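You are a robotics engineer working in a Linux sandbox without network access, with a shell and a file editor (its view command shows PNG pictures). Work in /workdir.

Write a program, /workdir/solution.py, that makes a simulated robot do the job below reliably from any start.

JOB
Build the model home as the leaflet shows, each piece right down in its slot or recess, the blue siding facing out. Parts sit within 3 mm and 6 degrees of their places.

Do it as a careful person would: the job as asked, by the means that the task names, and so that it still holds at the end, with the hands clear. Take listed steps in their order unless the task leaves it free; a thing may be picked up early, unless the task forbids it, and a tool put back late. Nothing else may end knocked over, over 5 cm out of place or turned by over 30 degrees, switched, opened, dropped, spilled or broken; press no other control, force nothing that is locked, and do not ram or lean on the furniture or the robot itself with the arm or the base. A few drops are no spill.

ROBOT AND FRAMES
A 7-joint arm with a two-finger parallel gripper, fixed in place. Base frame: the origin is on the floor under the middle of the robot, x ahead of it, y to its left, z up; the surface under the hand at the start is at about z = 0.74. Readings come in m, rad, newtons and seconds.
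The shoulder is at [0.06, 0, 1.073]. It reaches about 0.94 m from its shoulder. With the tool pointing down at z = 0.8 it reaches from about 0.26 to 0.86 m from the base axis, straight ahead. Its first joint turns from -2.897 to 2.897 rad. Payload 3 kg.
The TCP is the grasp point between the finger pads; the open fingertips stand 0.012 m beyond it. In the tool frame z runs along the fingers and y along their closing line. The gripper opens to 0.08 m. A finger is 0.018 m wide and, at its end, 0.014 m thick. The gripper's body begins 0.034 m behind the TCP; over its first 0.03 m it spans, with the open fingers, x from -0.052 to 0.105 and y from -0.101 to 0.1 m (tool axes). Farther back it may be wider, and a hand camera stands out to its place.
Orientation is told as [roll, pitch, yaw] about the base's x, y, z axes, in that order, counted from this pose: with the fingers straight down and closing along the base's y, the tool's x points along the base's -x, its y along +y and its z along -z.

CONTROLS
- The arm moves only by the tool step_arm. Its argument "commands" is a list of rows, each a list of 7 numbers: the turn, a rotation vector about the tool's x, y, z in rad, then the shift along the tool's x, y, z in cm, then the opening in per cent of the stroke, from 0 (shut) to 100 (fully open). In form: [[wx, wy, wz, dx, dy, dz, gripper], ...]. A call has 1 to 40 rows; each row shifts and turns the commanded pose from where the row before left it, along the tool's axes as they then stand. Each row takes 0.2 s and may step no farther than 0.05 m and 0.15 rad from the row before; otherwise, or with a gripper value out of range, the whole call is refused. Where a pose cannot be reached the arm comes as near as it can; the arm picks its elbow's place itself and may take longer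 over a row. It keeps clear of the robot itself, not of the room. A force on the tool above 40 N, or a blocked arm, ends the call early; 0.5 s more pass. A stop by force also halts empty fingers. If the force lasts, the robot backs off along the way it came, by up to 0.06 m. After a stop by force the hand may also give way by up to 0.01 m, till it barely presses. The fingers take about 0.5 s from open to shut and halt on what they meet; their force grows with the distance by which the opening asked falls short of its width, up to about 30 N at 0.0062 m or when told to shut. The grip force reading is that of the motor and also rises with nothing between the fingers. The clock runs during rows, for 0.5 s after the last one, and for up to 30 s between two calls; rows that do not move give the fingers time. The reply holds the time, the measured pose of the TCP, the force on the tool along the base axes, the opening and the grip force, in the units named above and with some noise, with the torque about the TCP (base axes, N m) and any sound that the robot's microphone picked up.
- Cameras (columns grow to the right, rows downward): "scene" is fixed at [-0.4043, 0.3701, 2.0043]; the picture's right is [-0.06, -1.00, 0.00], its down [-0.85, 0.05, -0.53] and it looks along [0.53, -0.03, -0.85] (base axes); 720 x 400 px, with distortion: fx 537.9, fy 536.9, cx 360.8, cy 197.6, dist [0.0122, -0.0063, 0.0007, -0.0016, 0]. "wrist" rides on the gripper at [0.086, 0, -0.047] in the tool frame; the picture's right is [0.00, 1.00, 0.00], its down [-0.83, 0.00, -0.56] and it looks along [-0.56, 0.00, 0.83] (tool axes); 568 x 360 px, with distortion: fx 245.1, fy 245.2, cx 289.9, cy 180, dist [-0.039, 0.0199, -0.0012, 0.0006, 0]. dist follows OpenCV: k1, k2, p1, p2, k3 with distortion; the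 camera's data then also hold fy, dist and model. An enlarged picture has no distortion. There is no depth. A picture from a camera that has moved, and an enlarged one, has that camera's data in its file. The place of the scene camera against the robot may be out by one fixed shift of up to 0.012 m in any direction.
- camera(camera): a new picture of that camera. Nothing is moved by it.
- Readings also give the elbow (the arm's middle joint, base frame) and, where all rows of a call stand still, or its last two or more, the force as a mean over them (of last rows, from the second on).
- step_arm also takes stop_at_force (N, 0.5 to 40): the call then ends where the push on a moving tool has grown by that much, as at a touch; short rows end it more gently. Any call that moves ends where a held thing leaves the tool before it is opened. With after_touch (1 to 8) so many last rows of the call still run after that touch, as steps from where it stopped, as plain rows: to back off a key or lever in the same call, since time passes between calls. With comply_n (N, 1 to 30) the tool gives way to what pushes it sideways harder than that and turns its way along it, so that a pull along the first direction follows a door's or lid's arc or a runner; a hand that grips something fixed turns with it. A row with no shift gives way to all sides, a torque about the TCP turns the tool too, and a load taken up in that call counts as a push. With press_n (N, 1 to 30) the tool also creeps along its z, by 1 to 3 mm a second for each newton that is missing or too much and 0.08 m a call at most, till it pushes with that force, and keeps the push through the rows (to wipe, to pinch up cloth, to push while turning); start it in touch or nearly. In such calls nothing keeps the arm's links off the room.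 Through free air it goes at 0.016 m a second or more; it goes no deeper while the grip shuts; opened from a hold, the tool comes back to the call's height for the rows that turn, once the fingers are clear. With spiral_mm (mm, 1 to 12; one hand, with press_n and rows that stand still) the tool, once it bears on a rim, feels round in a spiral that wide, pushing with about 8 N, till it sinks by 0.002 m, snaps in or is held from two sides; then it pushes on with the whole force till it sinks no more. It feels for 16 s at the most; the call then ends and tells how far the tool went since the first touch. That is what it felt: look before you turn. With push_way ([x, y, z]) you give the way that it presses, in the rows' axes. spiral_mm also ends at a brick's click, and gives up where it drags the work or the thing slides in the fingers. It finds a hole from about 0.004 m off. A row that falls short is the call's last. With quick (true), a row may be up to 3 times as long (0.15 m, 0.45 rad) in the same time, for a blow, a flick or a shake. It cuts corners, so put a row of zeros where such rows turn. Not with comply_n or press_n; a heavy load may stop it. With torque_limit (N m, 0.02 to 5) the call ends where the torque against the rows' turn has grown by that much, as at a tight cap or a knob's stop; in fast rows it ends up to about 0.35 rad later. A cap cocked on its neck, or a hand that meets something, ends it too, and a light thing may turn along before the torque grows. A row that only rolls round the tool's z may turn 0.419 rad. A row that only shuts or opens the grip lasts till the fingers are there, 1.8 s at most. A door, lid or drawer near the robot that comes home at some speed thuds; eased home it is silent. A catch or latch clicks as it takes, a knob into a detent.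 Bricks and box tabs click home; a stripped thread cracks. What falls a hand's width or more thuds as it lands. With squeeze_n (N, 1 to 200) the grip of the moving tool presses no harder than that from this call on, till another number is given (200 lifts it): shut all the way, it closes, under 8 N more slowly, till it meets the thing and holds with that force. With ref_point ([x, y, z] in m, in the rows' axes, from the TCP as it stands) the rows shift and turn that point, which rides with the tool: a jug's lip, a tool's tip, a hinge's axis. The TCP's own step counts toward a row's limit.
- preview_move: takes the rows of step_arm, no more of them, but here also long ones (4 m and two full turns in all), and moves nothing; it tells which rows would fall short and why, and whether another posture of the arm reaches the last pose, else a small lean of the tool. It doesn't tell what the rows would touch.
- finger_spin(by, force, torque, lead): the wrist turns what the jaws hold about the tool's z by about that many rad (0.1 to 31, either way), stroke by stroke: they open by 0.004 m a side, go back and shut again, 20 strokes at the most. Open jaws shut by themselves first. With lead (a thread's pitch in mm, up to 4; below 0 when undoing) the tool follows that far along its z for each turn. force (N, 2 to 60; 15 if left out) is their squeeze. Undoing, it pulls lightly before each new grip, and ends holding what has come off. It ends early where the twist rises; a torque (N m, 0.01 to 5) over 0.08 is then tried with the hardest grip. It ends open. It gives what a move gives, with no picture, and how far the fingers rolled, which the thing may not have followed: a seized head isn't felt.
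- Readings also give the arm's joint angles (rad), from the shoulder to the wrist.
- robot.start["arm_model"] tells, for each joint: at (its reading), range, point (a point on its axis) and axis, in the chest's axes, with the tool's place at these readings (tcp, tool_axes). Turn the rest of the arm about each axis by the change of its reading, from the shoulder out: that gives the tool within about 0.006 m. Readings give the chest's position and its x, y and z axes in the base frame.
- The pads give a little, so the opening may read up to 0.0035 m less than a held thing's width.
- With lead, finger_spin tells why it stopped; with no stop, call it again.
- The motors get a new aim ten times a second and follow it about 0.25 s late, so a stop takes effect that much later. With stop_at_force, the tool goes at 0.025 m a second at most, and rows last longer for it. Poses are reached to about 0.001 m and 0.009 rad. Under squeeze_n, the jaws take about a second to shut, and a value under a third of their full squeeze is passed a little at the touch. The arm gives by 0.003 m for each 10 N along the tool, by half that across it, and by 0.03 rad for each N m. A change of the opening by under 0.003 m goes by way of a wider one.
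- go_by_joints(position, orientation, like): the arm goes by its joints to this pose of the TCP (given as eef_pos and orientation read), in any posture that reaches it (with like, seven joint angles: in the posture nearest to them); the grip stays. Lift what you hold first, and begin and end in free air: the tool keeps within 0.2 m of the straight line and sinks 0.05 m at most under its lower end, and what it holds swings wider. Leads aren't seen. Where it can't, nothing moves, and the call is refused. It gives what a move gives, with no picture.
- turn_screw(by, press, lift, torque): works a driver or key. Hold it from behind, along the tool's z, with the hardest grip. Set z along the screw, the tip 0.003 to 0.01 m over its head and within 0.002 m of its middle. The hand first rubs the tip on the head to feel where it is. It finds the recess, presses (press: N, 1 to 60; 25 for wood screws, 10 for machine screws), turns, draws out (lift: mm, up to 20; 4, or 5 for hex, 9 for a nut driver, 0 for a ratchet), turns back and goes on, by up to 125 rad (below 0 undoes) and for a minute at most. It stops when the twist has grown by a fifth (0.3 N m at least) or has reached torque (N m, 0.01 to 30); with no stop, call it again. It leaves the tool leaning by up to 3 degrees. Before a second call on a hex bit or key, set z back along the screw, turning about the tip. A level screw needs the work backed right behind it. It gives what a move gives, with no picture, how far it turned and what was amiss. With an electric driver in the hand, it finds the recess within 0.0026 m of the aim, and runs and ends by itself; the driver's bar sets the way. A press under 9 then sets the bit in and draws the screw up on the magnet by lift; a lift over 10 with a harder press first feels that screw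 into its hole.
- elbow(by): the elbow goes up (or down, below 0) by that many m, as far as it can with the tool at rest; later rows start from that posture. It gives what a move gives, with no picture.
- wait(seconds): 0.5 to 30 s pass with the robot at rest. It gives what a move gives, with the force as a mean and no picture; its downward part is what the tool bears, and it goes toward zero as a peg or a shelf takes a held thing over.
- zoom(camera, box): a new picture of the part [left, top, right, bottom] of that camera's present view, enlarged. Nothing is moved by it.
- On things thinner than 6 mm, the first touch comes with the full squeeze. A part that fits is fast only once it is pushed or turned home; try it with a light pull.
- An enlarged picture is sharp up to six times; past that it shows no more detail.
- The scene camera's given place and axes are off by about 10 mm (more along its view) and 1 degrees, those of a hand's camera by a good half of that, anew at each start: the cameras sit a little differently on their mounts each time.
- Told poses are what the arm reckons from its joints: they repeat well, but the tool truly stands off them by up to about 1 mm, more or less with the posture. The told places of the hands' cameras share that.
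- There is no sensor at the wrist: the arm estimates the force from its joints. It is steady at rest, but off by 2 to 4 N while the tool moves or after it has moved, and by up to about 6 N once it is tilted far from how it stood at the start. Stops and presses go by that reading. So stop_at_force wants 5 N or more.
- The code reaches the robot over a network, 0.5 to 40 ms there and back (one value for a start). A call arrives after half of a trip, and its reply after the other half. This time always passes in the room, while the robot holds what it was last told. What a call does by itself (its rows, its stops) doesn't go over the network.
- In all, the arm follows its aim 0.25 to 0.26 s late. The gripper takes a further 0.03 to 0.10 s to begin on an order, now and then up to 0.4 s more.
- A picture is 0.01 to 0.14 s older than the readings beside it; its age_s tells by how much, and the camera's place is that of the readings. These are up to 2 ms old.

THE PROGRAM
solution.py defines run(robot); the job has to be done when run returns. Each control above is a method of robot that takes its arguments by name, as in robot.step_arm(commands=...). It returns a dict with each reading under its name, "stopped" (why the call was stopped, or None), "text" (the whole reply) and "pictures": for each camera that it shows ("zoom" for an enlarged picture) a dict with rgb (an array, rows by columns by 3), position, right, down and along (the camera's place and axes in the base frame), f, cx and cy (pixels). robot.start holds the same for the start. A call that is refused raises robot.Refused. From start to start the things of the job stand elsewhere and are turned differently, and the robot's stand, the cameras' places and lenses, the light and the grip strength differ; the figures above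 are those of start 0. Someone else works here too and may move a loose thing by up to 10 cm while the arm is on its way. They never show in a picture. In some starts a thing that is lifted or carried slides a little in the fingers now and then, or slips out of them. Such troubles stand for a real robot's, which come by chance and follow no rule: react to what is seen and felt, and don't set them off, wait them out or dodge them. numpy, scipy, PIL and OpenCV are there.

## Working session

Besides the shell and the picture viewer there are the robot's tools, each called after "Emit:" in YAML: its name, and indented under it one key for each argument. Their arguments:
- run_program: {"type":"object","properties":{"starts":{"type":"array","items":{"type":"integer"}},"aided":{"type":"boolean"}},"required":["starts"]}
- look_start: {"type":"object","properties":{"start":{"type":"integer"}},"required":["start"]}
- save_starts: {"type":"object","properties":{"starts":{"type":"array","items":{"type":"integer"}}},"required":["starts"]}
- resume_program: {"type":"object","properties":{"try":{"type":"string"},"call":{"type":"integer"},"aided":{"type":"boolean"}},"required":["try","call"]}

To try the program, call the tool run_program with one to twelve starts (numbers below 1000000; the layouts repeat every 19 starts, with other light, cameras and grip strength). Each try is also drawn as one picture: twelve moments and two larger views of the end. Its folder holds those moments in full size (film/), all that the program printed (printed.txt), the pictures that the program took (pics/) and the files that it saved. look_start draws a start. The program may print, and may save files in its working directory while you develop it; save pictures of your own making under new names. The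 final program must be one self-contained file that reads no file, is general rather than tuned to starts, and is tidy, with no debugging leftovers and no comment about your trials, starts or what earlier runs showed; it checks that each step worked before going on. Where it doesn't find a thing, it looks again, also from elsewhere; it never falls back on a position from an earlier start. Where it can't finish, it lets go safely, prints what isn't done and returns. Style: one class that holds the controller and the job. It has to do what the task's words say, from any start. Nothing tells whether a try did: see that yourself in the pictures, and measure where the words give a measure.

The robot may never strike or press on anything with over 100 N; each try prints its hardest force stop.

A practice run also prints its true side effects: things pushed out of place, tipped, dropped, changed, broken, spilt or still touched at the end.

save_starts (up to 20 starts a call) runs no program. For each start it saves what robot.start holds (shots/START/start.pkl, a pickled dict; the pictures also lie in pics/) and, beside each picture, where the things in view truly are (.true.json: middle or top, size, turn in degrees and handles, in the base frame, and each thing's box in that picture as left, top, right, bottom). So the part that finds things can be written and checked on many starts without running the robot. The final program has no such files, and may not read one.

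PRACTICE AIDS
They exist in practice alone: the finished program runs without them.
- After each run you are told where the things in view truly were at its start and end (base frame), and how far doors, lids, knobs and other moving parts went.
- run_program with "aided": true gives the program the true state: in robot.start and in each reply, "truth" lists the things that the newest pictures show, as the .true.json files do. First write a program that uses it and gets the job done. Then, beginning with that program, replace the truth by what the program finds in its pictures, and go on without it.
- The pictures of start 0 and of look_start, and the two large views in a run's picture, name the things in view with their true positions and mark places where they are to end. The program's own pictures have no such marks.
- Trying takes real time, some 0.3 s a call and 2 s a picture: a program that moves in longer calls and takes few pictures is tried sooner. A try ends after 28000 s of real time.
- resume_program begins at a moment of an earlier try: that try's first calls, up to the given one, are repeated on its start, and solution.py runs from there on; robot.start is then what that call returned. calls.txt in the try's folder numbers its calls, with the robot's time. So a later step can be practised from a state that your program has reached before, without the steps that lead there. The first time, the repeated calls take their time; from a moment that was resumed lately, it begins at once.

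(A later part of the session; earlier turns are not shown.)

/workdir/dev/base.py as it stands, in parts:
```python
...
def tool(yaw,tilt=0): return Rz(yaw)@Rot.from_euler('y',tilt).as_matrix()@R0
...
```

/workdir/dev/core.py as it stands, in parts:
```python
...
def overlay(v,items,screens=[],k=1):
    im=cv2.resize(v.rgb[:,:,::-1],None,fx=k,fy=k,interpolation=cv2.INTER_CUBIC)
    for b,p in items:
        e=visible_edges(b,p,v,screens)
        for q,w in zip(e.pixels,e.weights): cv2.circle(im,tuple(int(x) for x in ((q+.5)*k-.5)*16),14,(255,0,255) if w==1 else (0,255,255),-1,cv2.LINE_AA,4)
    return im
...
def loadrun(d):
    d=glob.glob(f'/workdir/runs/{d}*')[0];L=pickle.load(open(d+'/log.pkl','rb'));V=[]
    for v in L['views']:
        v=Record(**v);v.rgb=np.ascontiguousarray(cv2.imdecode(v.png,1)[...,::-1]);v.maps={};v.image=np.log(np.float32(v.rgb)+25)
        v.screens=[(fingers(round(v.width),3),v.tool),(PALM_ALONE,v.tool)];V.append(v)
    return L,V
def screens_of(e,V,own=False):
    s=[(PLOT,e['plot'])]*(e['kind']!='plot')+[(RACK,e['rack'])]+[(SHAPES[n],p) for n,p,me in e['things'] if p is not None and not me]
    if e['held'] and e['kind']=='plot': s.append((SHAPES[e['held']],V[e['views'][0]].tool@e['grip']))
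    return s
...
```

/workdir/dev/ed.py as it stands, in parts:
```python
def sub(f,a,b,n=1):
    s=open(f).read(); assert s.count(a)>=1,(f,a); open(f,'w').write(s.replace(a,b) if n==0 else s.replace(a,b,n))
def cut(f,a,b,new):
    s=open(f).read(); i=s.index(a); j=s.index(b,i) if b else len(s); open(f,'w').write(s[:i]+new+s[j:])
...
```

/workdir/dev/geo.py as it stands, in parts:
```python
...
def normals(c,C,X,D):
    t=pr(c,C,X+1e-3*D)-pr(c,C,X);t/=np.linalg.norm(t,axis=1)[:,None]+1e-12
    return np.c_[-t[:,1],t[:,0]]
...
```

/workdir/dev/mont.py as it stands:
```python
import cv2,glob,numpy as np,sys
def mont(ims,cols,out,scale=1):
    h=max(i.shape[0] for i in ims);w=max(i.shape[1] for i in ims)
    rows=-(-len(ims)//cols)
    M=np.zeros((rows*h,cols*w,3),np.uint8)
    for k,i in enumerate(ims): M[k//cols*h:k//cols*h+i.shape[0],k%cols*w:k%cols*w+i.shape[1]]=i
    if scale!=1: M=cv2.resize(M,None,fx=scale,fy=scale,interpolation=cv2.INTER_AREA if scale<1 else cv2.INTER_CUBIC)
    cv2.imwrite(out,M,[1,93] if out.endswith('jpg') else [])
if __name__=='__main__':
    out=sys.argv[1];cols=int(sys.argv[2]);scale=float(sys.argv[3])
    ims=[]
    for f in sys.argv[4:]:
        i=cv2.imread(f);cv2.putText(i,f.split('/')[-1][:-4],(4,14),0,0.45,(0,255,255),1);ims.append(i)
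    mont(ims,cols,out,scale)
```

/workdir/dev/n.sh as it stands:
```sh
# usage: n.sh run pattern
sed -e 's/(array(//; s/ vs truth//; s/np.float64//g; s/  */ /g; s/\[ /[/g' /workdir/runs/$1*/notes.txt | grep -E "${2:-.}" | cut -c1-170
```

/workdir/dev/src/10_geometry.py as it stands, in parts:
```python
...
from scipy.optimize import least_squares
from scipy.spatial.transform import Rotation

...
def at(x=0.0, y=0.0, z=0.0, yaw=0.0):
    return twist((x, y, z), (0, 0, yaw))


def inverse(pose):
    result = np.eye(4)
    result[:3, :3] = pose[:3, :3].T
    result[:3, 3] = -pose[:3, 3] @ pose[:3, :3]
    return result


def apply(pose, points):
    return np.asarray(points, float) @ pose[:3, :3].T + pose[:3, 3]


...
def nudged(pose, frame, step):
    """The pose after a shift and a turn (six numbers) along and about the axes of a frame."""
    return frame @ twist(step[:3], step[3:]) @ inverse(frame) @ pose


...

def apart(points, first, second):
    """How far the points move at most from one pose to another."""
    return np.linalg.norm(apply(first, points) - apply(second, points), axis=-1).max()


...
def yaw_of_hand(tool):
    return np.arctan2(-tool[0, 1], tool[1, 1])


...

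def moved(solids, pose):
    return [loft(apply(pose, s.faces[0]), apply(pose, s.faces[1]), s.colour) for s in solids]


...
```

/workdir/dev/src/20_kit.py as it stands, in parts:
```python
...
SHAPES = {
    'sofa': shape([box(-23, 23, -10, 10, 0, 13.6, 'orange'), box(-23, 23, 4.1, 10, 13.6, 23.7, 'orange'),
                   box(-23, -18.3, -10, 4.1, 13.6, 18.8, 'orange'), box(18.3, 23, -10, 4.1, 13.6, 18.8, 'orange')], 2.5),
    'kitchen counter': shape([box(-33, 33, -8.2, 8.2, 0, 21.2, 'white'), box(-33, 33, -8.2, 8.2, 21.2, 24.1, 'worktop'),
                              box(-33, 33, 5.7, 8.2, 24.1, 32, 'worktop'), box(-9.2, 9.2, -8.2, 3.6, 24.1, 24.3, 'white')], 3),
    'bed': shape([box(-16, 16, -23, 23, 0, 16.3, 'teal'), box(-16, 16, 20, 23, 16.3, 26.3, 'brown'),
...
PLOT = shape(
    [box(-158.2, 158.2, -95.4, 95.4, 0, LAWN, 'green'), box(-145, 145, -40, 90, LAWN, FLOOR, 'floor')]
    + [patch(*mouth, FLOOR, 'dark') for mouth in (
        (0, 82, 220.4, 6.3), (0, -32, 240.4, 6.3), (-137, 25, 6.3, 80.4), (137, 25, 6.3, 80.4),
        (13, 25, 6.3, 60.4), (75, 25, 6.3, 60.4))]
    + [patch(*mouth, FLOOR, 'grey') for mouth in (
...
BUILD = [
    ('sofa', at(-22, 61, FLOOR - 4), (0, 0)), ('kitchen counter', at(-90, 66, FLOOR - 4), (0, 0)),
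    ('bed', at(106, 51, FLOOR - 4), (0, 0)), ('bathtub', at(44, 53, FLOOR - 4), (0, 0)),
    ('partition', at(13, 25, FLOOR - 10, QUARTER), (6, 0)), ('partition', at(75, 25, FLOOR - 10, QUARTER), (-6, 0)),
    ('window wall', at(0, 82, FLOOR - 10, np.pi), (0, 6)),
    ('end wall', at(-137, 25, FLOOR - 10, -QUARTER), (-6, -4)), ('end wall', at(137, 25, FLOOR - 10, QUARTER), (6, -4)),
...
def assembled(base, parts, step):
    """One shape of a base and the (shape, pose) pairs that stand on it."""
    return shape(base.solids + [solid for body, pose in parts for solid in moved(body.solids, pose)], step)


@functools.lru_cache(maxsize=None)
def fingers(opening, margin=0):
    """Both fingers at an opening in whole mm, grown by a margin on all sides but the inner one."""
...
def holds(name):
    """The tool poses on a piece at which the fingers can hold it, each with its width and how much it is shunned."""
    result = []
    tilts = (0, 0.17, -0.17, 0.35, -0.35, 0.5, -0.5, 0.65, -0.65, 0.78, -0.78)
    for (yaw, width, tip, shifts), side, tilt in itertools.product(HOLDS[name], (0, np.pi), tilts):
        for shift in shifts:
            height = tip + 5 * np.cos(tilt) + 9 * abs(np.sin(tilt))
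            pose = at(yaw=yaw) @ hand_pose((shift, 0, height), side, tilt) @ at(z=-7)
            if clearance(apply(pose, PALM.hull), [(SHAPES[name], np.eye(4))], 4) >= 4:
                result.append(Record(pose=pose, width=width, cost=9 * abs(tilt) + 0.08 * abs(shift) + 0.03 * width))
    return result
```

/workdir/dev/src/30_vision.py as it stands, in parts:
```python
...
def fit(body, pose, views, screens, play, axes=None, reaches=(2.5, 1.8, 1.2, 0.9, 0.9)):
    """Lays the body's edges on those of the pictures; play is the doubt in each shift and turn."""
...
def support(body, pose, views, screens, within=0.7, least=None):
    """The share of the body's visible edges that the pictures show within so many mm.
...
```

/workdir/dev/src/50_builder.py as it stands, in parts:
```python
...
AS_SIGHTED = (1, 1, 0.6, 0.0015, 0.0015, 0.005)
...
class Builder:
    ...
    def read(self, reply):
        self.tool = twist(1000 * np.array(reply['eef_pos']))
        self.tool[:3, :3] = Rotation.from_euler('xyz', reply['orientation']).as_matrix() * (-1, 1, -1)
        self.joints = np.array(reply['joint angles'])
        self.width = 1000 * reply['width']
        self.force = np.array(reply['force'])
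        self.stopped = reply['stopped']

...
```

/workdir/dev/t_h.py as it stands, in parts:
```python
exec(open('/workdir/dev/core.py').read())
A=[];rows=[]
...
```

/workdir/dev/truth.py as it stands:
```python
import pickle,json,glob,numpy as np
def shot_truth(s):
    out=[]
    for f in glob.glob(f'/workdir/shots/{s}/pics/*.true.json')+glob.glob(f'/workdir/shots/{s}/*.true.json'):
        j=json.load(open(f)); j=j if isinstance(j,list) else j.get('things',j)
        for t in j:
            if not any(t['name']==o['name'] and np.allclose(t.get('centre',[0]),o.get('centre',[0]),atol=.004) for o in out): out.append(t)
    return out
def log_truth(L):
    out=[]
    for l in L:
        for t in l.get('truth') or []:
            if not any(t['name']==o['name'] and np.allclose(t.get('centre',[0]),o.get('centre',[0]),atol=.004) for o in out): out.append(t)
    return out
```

View /workdir/dev/a.jpg

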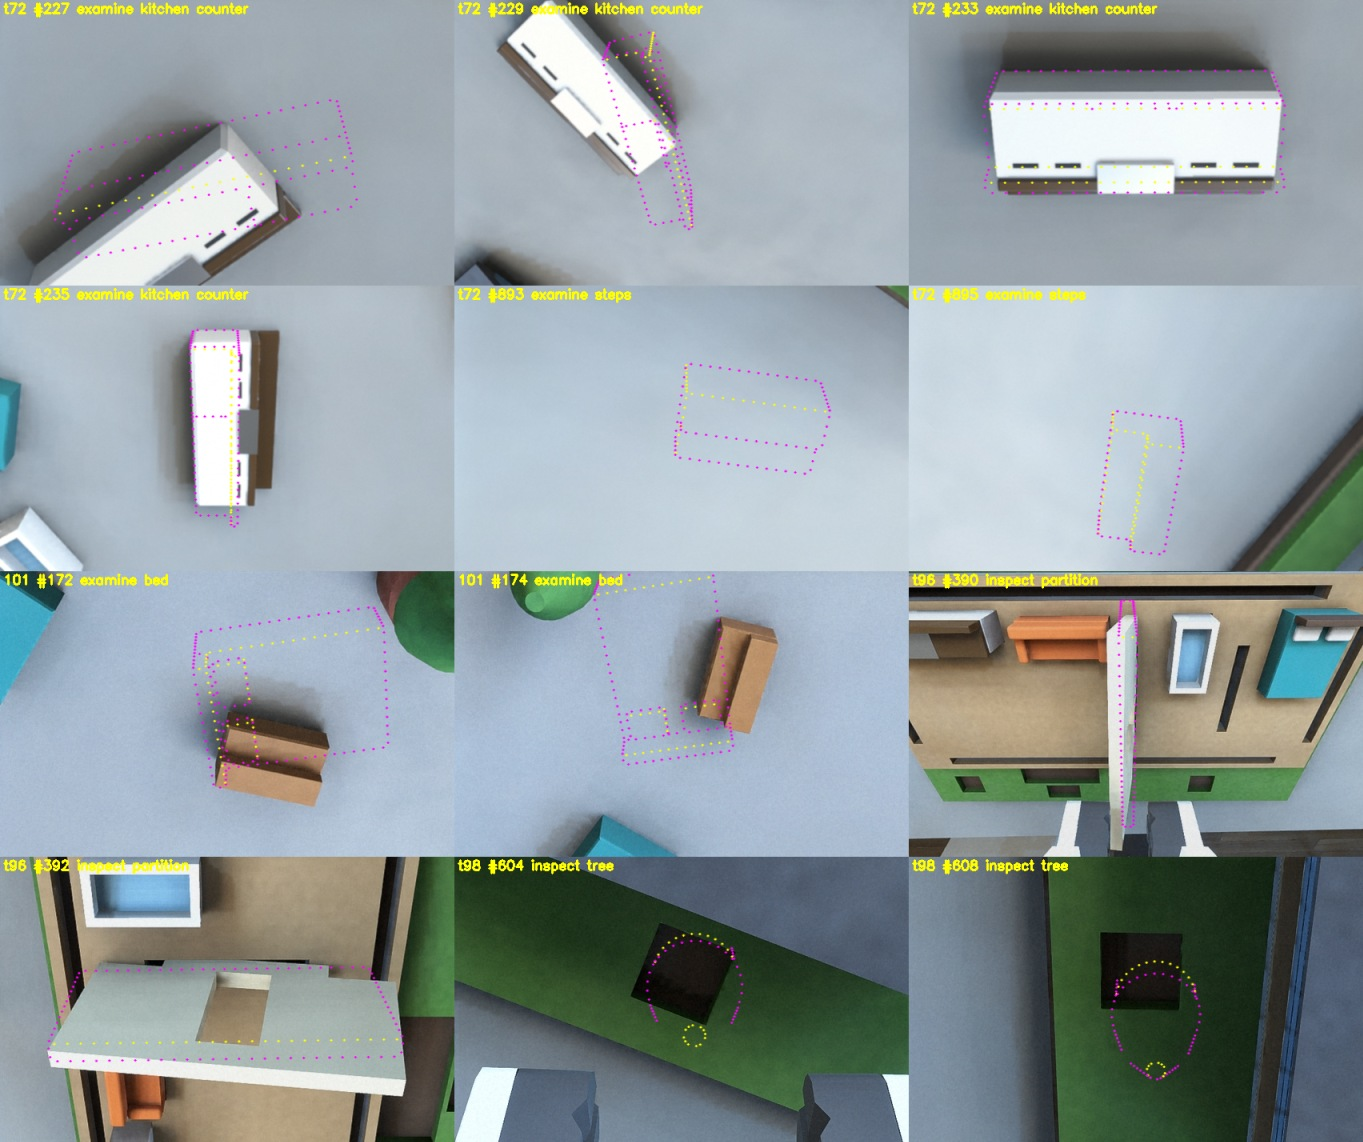

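```bash
cd /workdir; export OMP_NUM_THREADS=1; cp -r dev/src dev/src_016; cat > dev/t_sup.py <<'E'
exec(open('/workdir/dev/core.py').read())
import collections
K=0
def edge_offsets(view, pixels, normals, reach):
    ticks = np.arange(-reach - 3, reach + 3.01, 0.5)
    profile = 0
    for side in (-2, -1, 0, 1, 2):
        spots = np.float32((pixels + side * normals[:, ::-1] * (1, -1))[:, None] + ticks[:, None] * normals[:, None])
        profile += cv2.remap(view.image, spots[..., 0], spots[..., 1], cv2.INTER_LINEAR, borderMode=cv2.BORDER_REPLICATE) / 5
    slope = 2 * np.linalg.norm(gaussian_filter1d(profile, 1.6, axis=1, order=1), axis=2)
    peaks = (slope >= np.roll(slope, 1, 1)) & (slope > np.roll(slope, -1, 1)) & (abs(ticks) <= reach)
    merit = peaks * np.sqrt(slope) * np.exp(-0.5 * (ticks / (0.6 * reach)) ** 2)
    best, rows = np.clip(merit.argmax(1), 1, len(ticks) - 2), np.arange(len(slope))
    before, top, after = (slope[rows, best + k] for k in (-1, 0, 1))
    between = np.clip(0.5 * (before - after) / np.minimum(before - 2 * top + after, -1e-9), -1, 1)
    return ticks[best] + 0.5 * between, np.maximum(top - K * np.percentile(slope, 25), 0) * (merit.max(1) > 0)
R=collections.defaultdict(list);rng=np.random.default_rng(0)
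for r in ['015_start57','015_start64','015_start75','015_start88','016_start95','016_start98','016_start101']:
    L,V=loadrun(r)
    for e in L['log']:
        if e['kind'] not in('inspect','plot','pick') or not e['views']: continue
        if e['kind']=='plot' and rng.random()<.5 and len(e['placed'])<11: continue
        v=[V[e['views'][0]]];s=screens_of(e,V)
        if e['kind']=='plot':
            body=assembled(PLOT,[(SHAPES[BUILD[i][0]],BUILD[i][1]) for i in e['placed']],5)
            s=[(SHAPES[n],p) for (n,p,me),i in zip(e['things'],[i for i in range(15) if BUILD[i][0]!=e['held'] or i<(max(e['placed'],default=-1)+1) or i>(max(e['placed'],default=-1)+1)]) if p is not None and i not in e['placed']]+([(SHAPES[e['held']],v[0].tool@e['grip'])] if e['held'] else [])
            key='plot%d'%(len(e['placed'])>10);w=.7
        else: body=SHAPES[e['name']];key=e['kind']+' '+e['name'].split()[-1];w=.9
        a=rng.uniform(0,7);wrong=at(12*np.cos(a),12*np.sin(a))@e['pose']@at(yaw=.1)
        row=[]
        for K in (0,2,3):
            p=fit(body,wrong,v,s,AS_SIGHTED)
            row+=[support(body,e['pose'],v,s,w),support(body,p,v,s,w)]
        R[key].append(row)
for k,x in sorted(R.items()):
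    x=np.array(x);print(f'{k:18s} n={len(x):3d}',' | '.join(f'true {np.min(x[:,i]):.2f} {np.percentile(x[:,i],15):.2f} {np.median(x[:,i]):.2f} wrong {np.median(x[:,i+1]):.2f} {x[:,i+1].max():.2f}' for i in (0,2,4)))
E
time python3 dev/t_sup.py
```

```text
inspect bathtub    n=  7 true 0.85 0.87 0.96 wrong 0.42 0.55 | true 0.83 0.86 0.96 wrong 0.25 0.39 | true 0.82 0.86 0.95 wrong 0.23 0.34
inspect bed        n=  8 true 0.97 0.97 0.98 wrong 0.41 0.60 | true 0.97 0.97 0.98 wrong 0.32 0.56 | true 0.96 0.97 0.98 wrong 0.29 0.54
inspect counter    n=  7 true 0.84 0.91 0.96 wrong 0.57 0.65 | true 0.81 0.87 0.93 wrong 0.47 0.56 | true 0.80 0.84 0.92 wrong 0.43 0.52
inspect partition  n= 14 true 0.90 0.90 0.98 wrong 0.41 0.56 | true 0.89 0.90 0.97 wrong 0.32 0.43 | true 0.89 0.90 0.97 wrong 0.31 0.40
inspect porch      n=  6 true 0.92 0.96 0.99 wrong 0.56 0.64 | true 0.88 0.95 0.99 wrong 0.38 0.46 | true 0.87 0.95 0.99 wrong 0.30 0.37
inspect roof       n=  9 true 0.56 0.69 0.86 wrong 0.36 0.50 | true 0.48 0.63 0.85 wrong 0.25 0.38 | true 0.45 0.61 0.84 wrong 0.22 0.33
inspect sofa       n=  7 true 0.94 0.96 0.98 wrong 0.52 0.60 | true 0.93 0.94 0.97 wrong 0.43 0.54 | true 0.93 0.93 0.97 wrong 0.40 0.49
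inspect steps      n=  6 true 0.90 0.95 0.99 wrong 0.62 0.73 | true 0.90 0.93 0.99 wrong 0.45 0.53 | true 0.90 0.92 0.99 wrong 0.40 0.49
inspect tree       n= 15 true 0.70 0.76 0.92 wrong 0.56 0.86 | true 0.48 0.52 0.87 wrong 0.34 0.60 | true 0.31 0.44 0.85 wrong 0.26 0.49
inspect wall       n= 29 true 0.79 0.93 0.98 wrong 0.51 0.73 | true 0.74 0.91 0.98 wrong 0.40 0.64 | true 0.72 0.89 0.97 wrong 0.37 0.66
pick bathtub       n=  7 true 0.81 0.88 0.96 wrong 0.37 0.53 | true 0.80 0.88 0.95 wrong 0.25 0.40 | true 0.79 0.87 0.95 wrong 0.24 0.35
pick bed           n=  8 true 0.79 0.89 0.92 wrong 0.41 0.64 | true 0.78 0.89 0.92 wrong 0.33 0.39 | true 0.77 0.89 0.92 wrong 0.28 0.31
pick counter       n=  8 true 0.18 0.87 0.97 wrong 0.38 0.51 | true 0.07 0.84 0.96 wrong 0.27 0.35 | true 0.03 0.82 0.96 wrong 0.23 0.33
pick partition     n= 14 true 0.95 0.98 1.00 wrong 0.41 0.59 | true 0.95 0.96 0.99 wrong 0.29 0.42 | true 0.95 0.96 0.99 wrong 0.26 0.40
pick porch         n= 10 true 0.14 0.82 0.97 wrong 0.33 0.61 | true 0.10 0.81 0.96 wrong 0.25 0.43 | true 0.09 0.80 0.96 wrong 0.22 0.36
pick roof          n=  8 true 0.64 0.77 0.91 wrong 0.35 0.46 | true 0.59 0.73 0.85 wrong 0.20 0.30 | true 0.57 0.71 0.81 wrong 0.14 0.24
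pick sofa          n=  7 true 0.82 0.86 0.95 wrong 0.30 0.57 | true 0.78 0.84 0.94 wrong 0.24 0.40 | true 0.77 0.83 0.93 wrong 0.22 0.34
pick steps         n= 12 true 0.67 0.84 0.97 wrong 0.45 0.59 | true 0.67 0.83 0.97 wrong 0.36 0.49 | true 0.67 0.82 0.97 wrong 0.33 0.47
pick tree          n= 15 true 0.85 0.95 0.98 wrong 0.37 0.77 | true 0.84 0.93 0.97 wrong 0.26 0.60 | true 0.84 0.90 0.97 wrong 0.20 0.35
pick wall          n= 29 true 0.82 0.95 0.99 wrong 0.47 0.65 | true 0.79 0.94 0.99 wrong 0.35 0.50 | true 0.73 0.93 0.99 wrong 0.30 0.45
plot0              n= 87 true 0.64 0.83 0.90 wrong 0.39 0.55 | true 0.51 0.80 0.87 wrong 0.30 0.45 | true 0.42 0.77 0.85 wrong 0.27 0.42
plot1              n= 69 true 0.20 0.53 0.81 wrong 0.36 0.61 | true 0.18 0.52 0.77 wrong 0.27 0.53 | true 0.17 0.49 0.74 wrong 0.24 0.47
real	1m8.450s
user	1m5.869s
sys	0m2.373s
```

```bash
cd /workdir; sh dev/n.sh 016_start95 . | tail -22 | cut -c1-170; for r in 015_start64 016_start102; do sh dev/n.sh $r . | grep -B4 -E "hand met" | cut -c1-200; done
```

```text
 File "solution.py", line 1658, in run
 try: b.build(); b.retire()
 ~~~~~~~^^
 File "solution.py", line 1564, in build
 self.persist(self.install, piece)
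 ~~~~~~~~~~~~^^^^^^^^^^^^^^^^^^^^^
 File "solution.py", line 1651, in persist
 try: super().persist(step, piece)
 ~~~~~~~~~~~~~~~^^^^^^^^^^^^^
 File "solution.py", line 1548, in persist
 self.recover()
 ~~~~~~~~~~~~^^
 File "solution.py", line 1640, in recover
 super().recover()
 ~~~~~~~~~~~~~~~^^
 File "solution.py", line 1510, in recover
 self.find_plot_again()
 ~~~~~~~~~~~~~~~~~~~~^^
 File "solution.py", line 1222, in find_plot_again
 raise Impasse('the plot was not found again')
<run_path>.Impasse: the plot was not found again
real 950s cpu 73s rss 329 sim 661s calls 443 pics 135 mount [-0.2 2.9 -8.1] [-2.7 -5.2 -1.8]
#410 t593 down porch 0.5 True off [0.5 -0.6 0.3] [3. -2. 0.]
#419 t607 inspect porch 1.00 height 0.1 miss 0.6 [-0. -0.9 -0.1] yaw 179.7 tilt 0 off [0.1 0.5 0. ] [-3. -1. -2.]
#423 t613 examine steps 1.83 1.49 [-0.7 -0.8 0.2] yaw 0.5 tilt 0
#429 t628 pick steps 0.95 merit 5.4 tilt 0.17 final True [-1. -0.5 -0.1] yaw 0.5 tilt 0
#432 >>> steps: the hand met something
#438 t641 examine steps 1.83 1.47 [-0.8 -0.5 -0.3] yaw 0.5 tilt 0
#442 t648 pick steps 0.99 merit 4.2 tilt 0.17 final True [-0.4 0.1 -0. ] yaw 0.5 tilt 0
#445 >>> steps: the hand met something
#478 t818 down porch 0.1 True off [0.1 0.6 0.1] [-6. 5. -0.]
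#482 t822 inspect porch 0.96 miss 0.4 [0.4 -1.1 0. ] yaw 179.8 tilt 0 off [0.3 0.2 -0. ] [5. 6. -0.]
#488 t832 examine steps 1.85 1.49 [-0.6 -1.3 -0.3] yaw 0.5 tilt 0
#492 t841 pick steps 0.90 merit 7.0 tilt 0.17 final True [-0.8 -1. -0.1] yaw 0.5 tilt 0
#495 >>> steps: the hand met something
#500 t849 examine steps 1.85 1.50 [-0.5 -1.1 -0.2] yaw 0.4 tilt 0
#506 t863 pick steps 0.90 merit 4.9 tilt 0.17 final True [-0.4 -1.4 -0.1] yaw 0.4 tilt 0
#509 >>> steps: the hand met something
```

```bash
cd /workdir; export OMP_NUM_THREADS=1; cat > /tmp/t.py <<'E'
exec(open('/workdir/dev/core.py').read())
ims=[]
for r,ns in (('015_start64',(429,442)),('016_start102',(492,506))):
    L,V=loadrun(r)
    for e in L['log']:
        if e['kind']=='pick' and e['name']=='steps':
            print(r,e['n'],e['info'],'hold',(inverse(e['pose'])@e['aim'])[:3,3],np.degrees(yaw_of_hand(inverse(e['pose'])@e['aim'])))
            if e['n'] in ns:
                i=e['views'][0];im=overlay(V[i],[(SHAPES['steps'],e['pose'])],screens_of(e,V));ims.append(im)
    i=[v.id for v in V if v.n>ns[0]][0]
for r in ('016_start95','015_start88','015_start57','016_start101'):
    L,V=loadrun(r)
    es=sorted([e for e in L['log'] if e['kind']=='plot'],key=lambda e:max(map(float,e['info'].split())))[:3 if r[-2:]=='95' else 2 if r[-2:]!='01' else 1]
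    for e in es:
        body=assembled(PLOT,[(SHAPES[BUILD[i][0]],BUILD[i][1]) for i in e['placed']],5);v=V[e['views'][0]]
        s=[(SHAPES[e['held']],v.tool@e['grip'])] if e['held'] else []
        im=overlay(v,[(body,e['plot'])],s);cv2.putText(im,f"{r[-3:]} #{v.n} {e['held']} {e['info']}",(4,16),0,.55,(0,255,255),2);ims.append(im)
mont(ims,3,'/workdir/dev/a.jpg',.8)
E
python3 /tmp/t.py; sh dev/n.sh 016_start95 'plot' | tail -5; sed -n '430,433p' runs/015_start64/calls.txt; grep -n "met something" -B3 runs/015_start64/notes.txt | cut -c1-200 | head
```

```text
015_start64 429 0.95 merit 5.4 tilt 0.17 final True hold [ 0.4  -1.08 54.27] -90.02388219182299
015_start64 442 0.99 merit 4.2 tilt 0.17 final True hold [ 0.31 -5.85 54.25] 89.92099464339809
015_start64 455 0.97 merit 7.1 tilt 0.00 final False hold [ 0.49 -0.09 52.91] -179.61843122110818
015_start64 479 0.81 merit 7.1 tilt 0.17 final True hold [-0.15 -0.53 54.32] -89.88006355731964
016_start102 492 0.90 merit 7.0 tilt 0.17 final True hold [ 0.32 -5.13 54.27] 89.94828709473477
016_start102 506 0.90 merit 4.9 tilt 0.17 final True hold [-0.28 -1.15 54.26] -90.00994139338934
016_start102 520 0.99 merit 8.3 tilt 0.00 final False hold [ 0.02  0.21 52.91] -179.9405134862063
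016_start102 541 0.98 merit 8.3 tilt 0.17 final True hold [ 0.23 -4.71 54.3 ] 89.86312995166415
#425 t647 plot plot 0.19 0.14 [233.3 326.1 -0. ] yaw -16.4 tilt 0 moved [0.2 0.1 -0. ] [0. 0. -2.]
 self.find_plot_again()
 File "solution.py", line 1222, in find_plot_again
 raise Impasse('the plot was not found again')
<run_path>.Impasse: the plot was not found again
430 628.5 s step_arm
431 629.9 s step_arm
432 631.0 s step_arm
433 632.1 s step_arm
147-#419 t607 inspect porch 1.00 height 0.1 miss 0.6 vs truth [-0.  -0.9 -0.1] yaw 179.7 tilt 0 off [0.1 0.5 0. ] [-3. -1. -2.]
148-#423 t613 examine steps 1.83 1.49 vs truth [-0.7 -0.8  0.2] yaw 0.5 tilt 0
149-#429 t628 pick steps 0.95 merit 5.4 tilt 0.17 final True vs truth [-1.  -0.5 -0.1] yaw 0.5 tilt 0
150:#432 >>> steps: the hand met something
151-#438 t641 examine steps 1.83 1.47 vs truth [-0.8 -0.5 -0.3] yaw 0.5 tilt 0
152-#442 t648 pick steps 0.99 merit 4.2 tilt 0.17 final True vs truth [-0.4  0.1 -0. ] yaw 0.5 tilt 0
153:#445 >>> steps: the hand met something
```

View /workdir/dev/a.jpg

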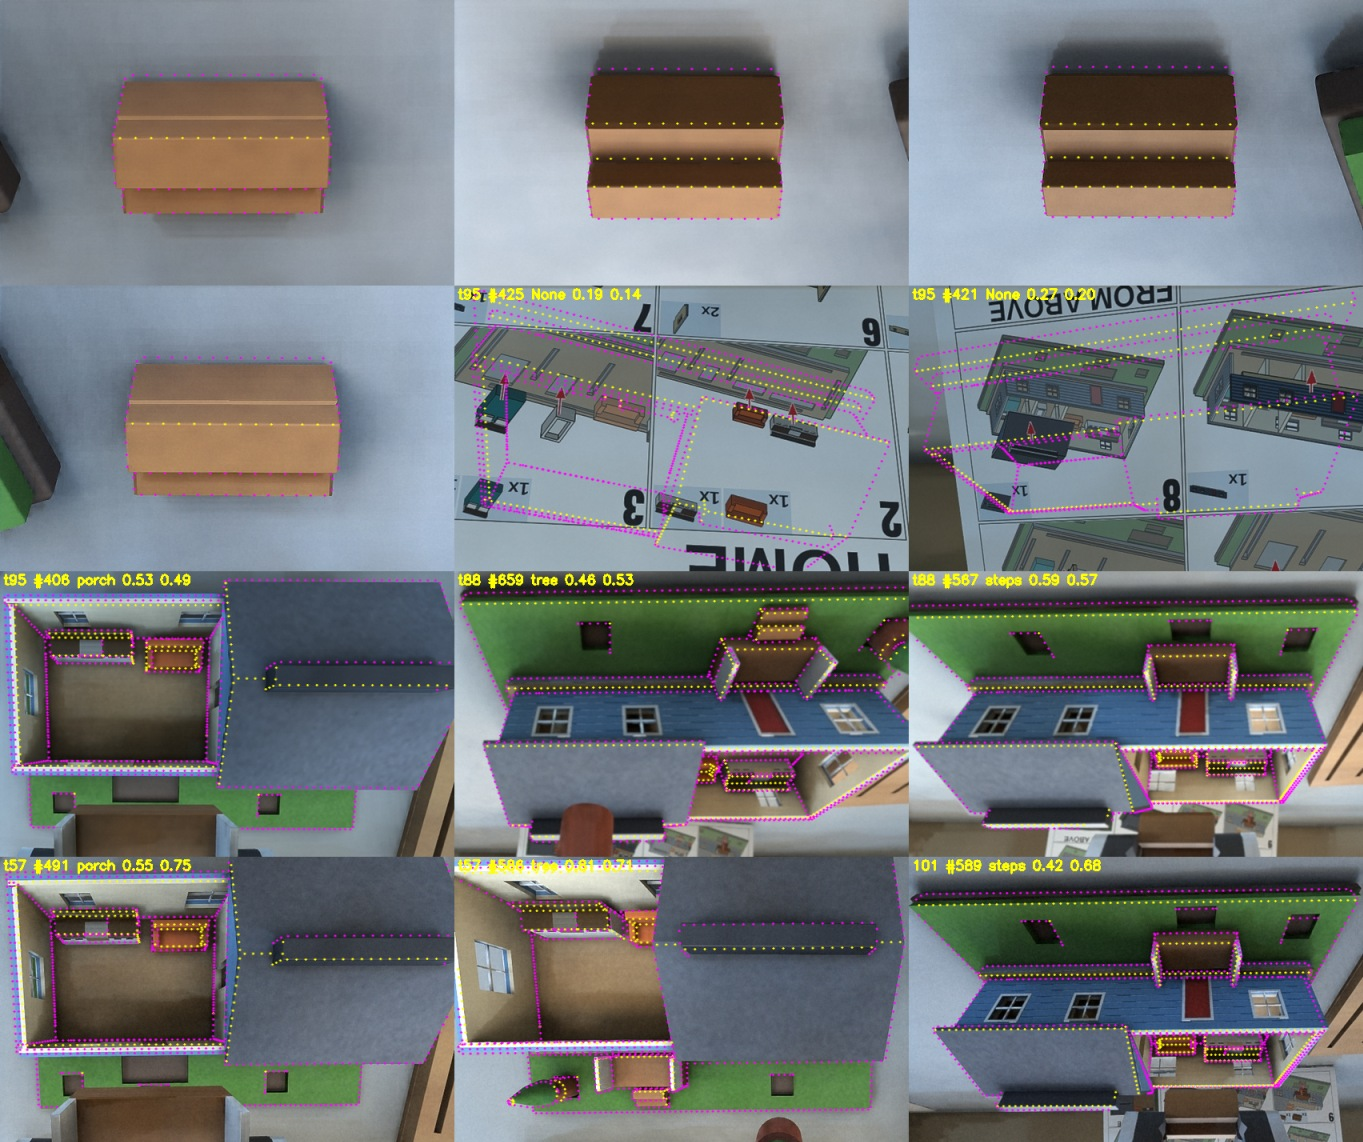

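```bash
cd /workdir; cat dev/ed.py; cat dev/mk.sh; cat > /tmp/e.py <<'E'
exec(open('/workdir/dev/ed.py').read())
# ---- geometry
sub(G,"from scipy.spatial.transform","from scipy.spatial import ConvexHull\nfrom scipy.spatial.transform")
sub(G,'''def apart(points''','''def swivelled(pose, point, turn):
    """The pose turned about a point by a rotation vector."""
    return nudged(pose, at(*point), (0, 0, 0, *turn))


def apart(points''')
sub(G,'''def moved(solids''','''def lowered(body, pose, level=0.0):
    """The pose raised or lowered till the body's lowest corner is at a height."""
    return at(z=level - apply(pose, body.corners)[:, 2].min()) @ pose


def moved(solids''')
# ---- kit
cut(K,"@functools.lru_cache(maxsize=None)\ndef holds(name):","                result.append(Record(pose=pose, width=width, cost=9 * abs(tilt) + 0.08 * abs(shift) + 0.03 * width))\n    return result\n",'XXHOLDS')
E
tail -c 300 dev/src/20_kit.py; grep -n "frame" dev/src/*.py | grep climb
```

```text
def sub(f,a,b,n=1):
    s=open(f).read(); assert s.count(a)>=1,(f,a); open(f,'w').write(s.replace(a,b) if n==0 else s.replace(a,b,n))
def cut(f,a,b,new):
    s=open(f).read(); i=s.index(a); j=s.index(b,i) if b else len(s); open(f,'w').write(s[:i]+new+s[j:])
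G='/workdir/dev/src/10_geometry.py';V='/workdir/dev/src/30_vision.py';B='/workdir/dev/src/50_builder.py';K='/workdir/dev/src/20_kit.py';A='/workdir/dev/src/40_arm.py';H='/workdir/dev/hooks.py'
cd /workdir; cat dev/src/[0-8]*.py > solution.py
if [ "$1" != final ]; then cat dev/hooks.py >> solution.py; fi
python3 -m py_compile solution.py && wc -l solution.py; rm -rf __pycache__
  pose = at(yaw=yaw) @ hand_pose((shift, 0, height), side, tilt) @ at(z=-7)
            if clearance(apply(pose, PALM.hull), [(SHAPES[name], np.eye(4))], 4) >= 4:
                result.append(Record(pose=pose, width=width, cost=9 * abs(tilt) + 0.08 * abs(shift) + 0.03 * width))
    return result


dev/src/30_vision.py:131:def climb(body, pose, views, screens, blur, finest, frame=None, axes=2):
```

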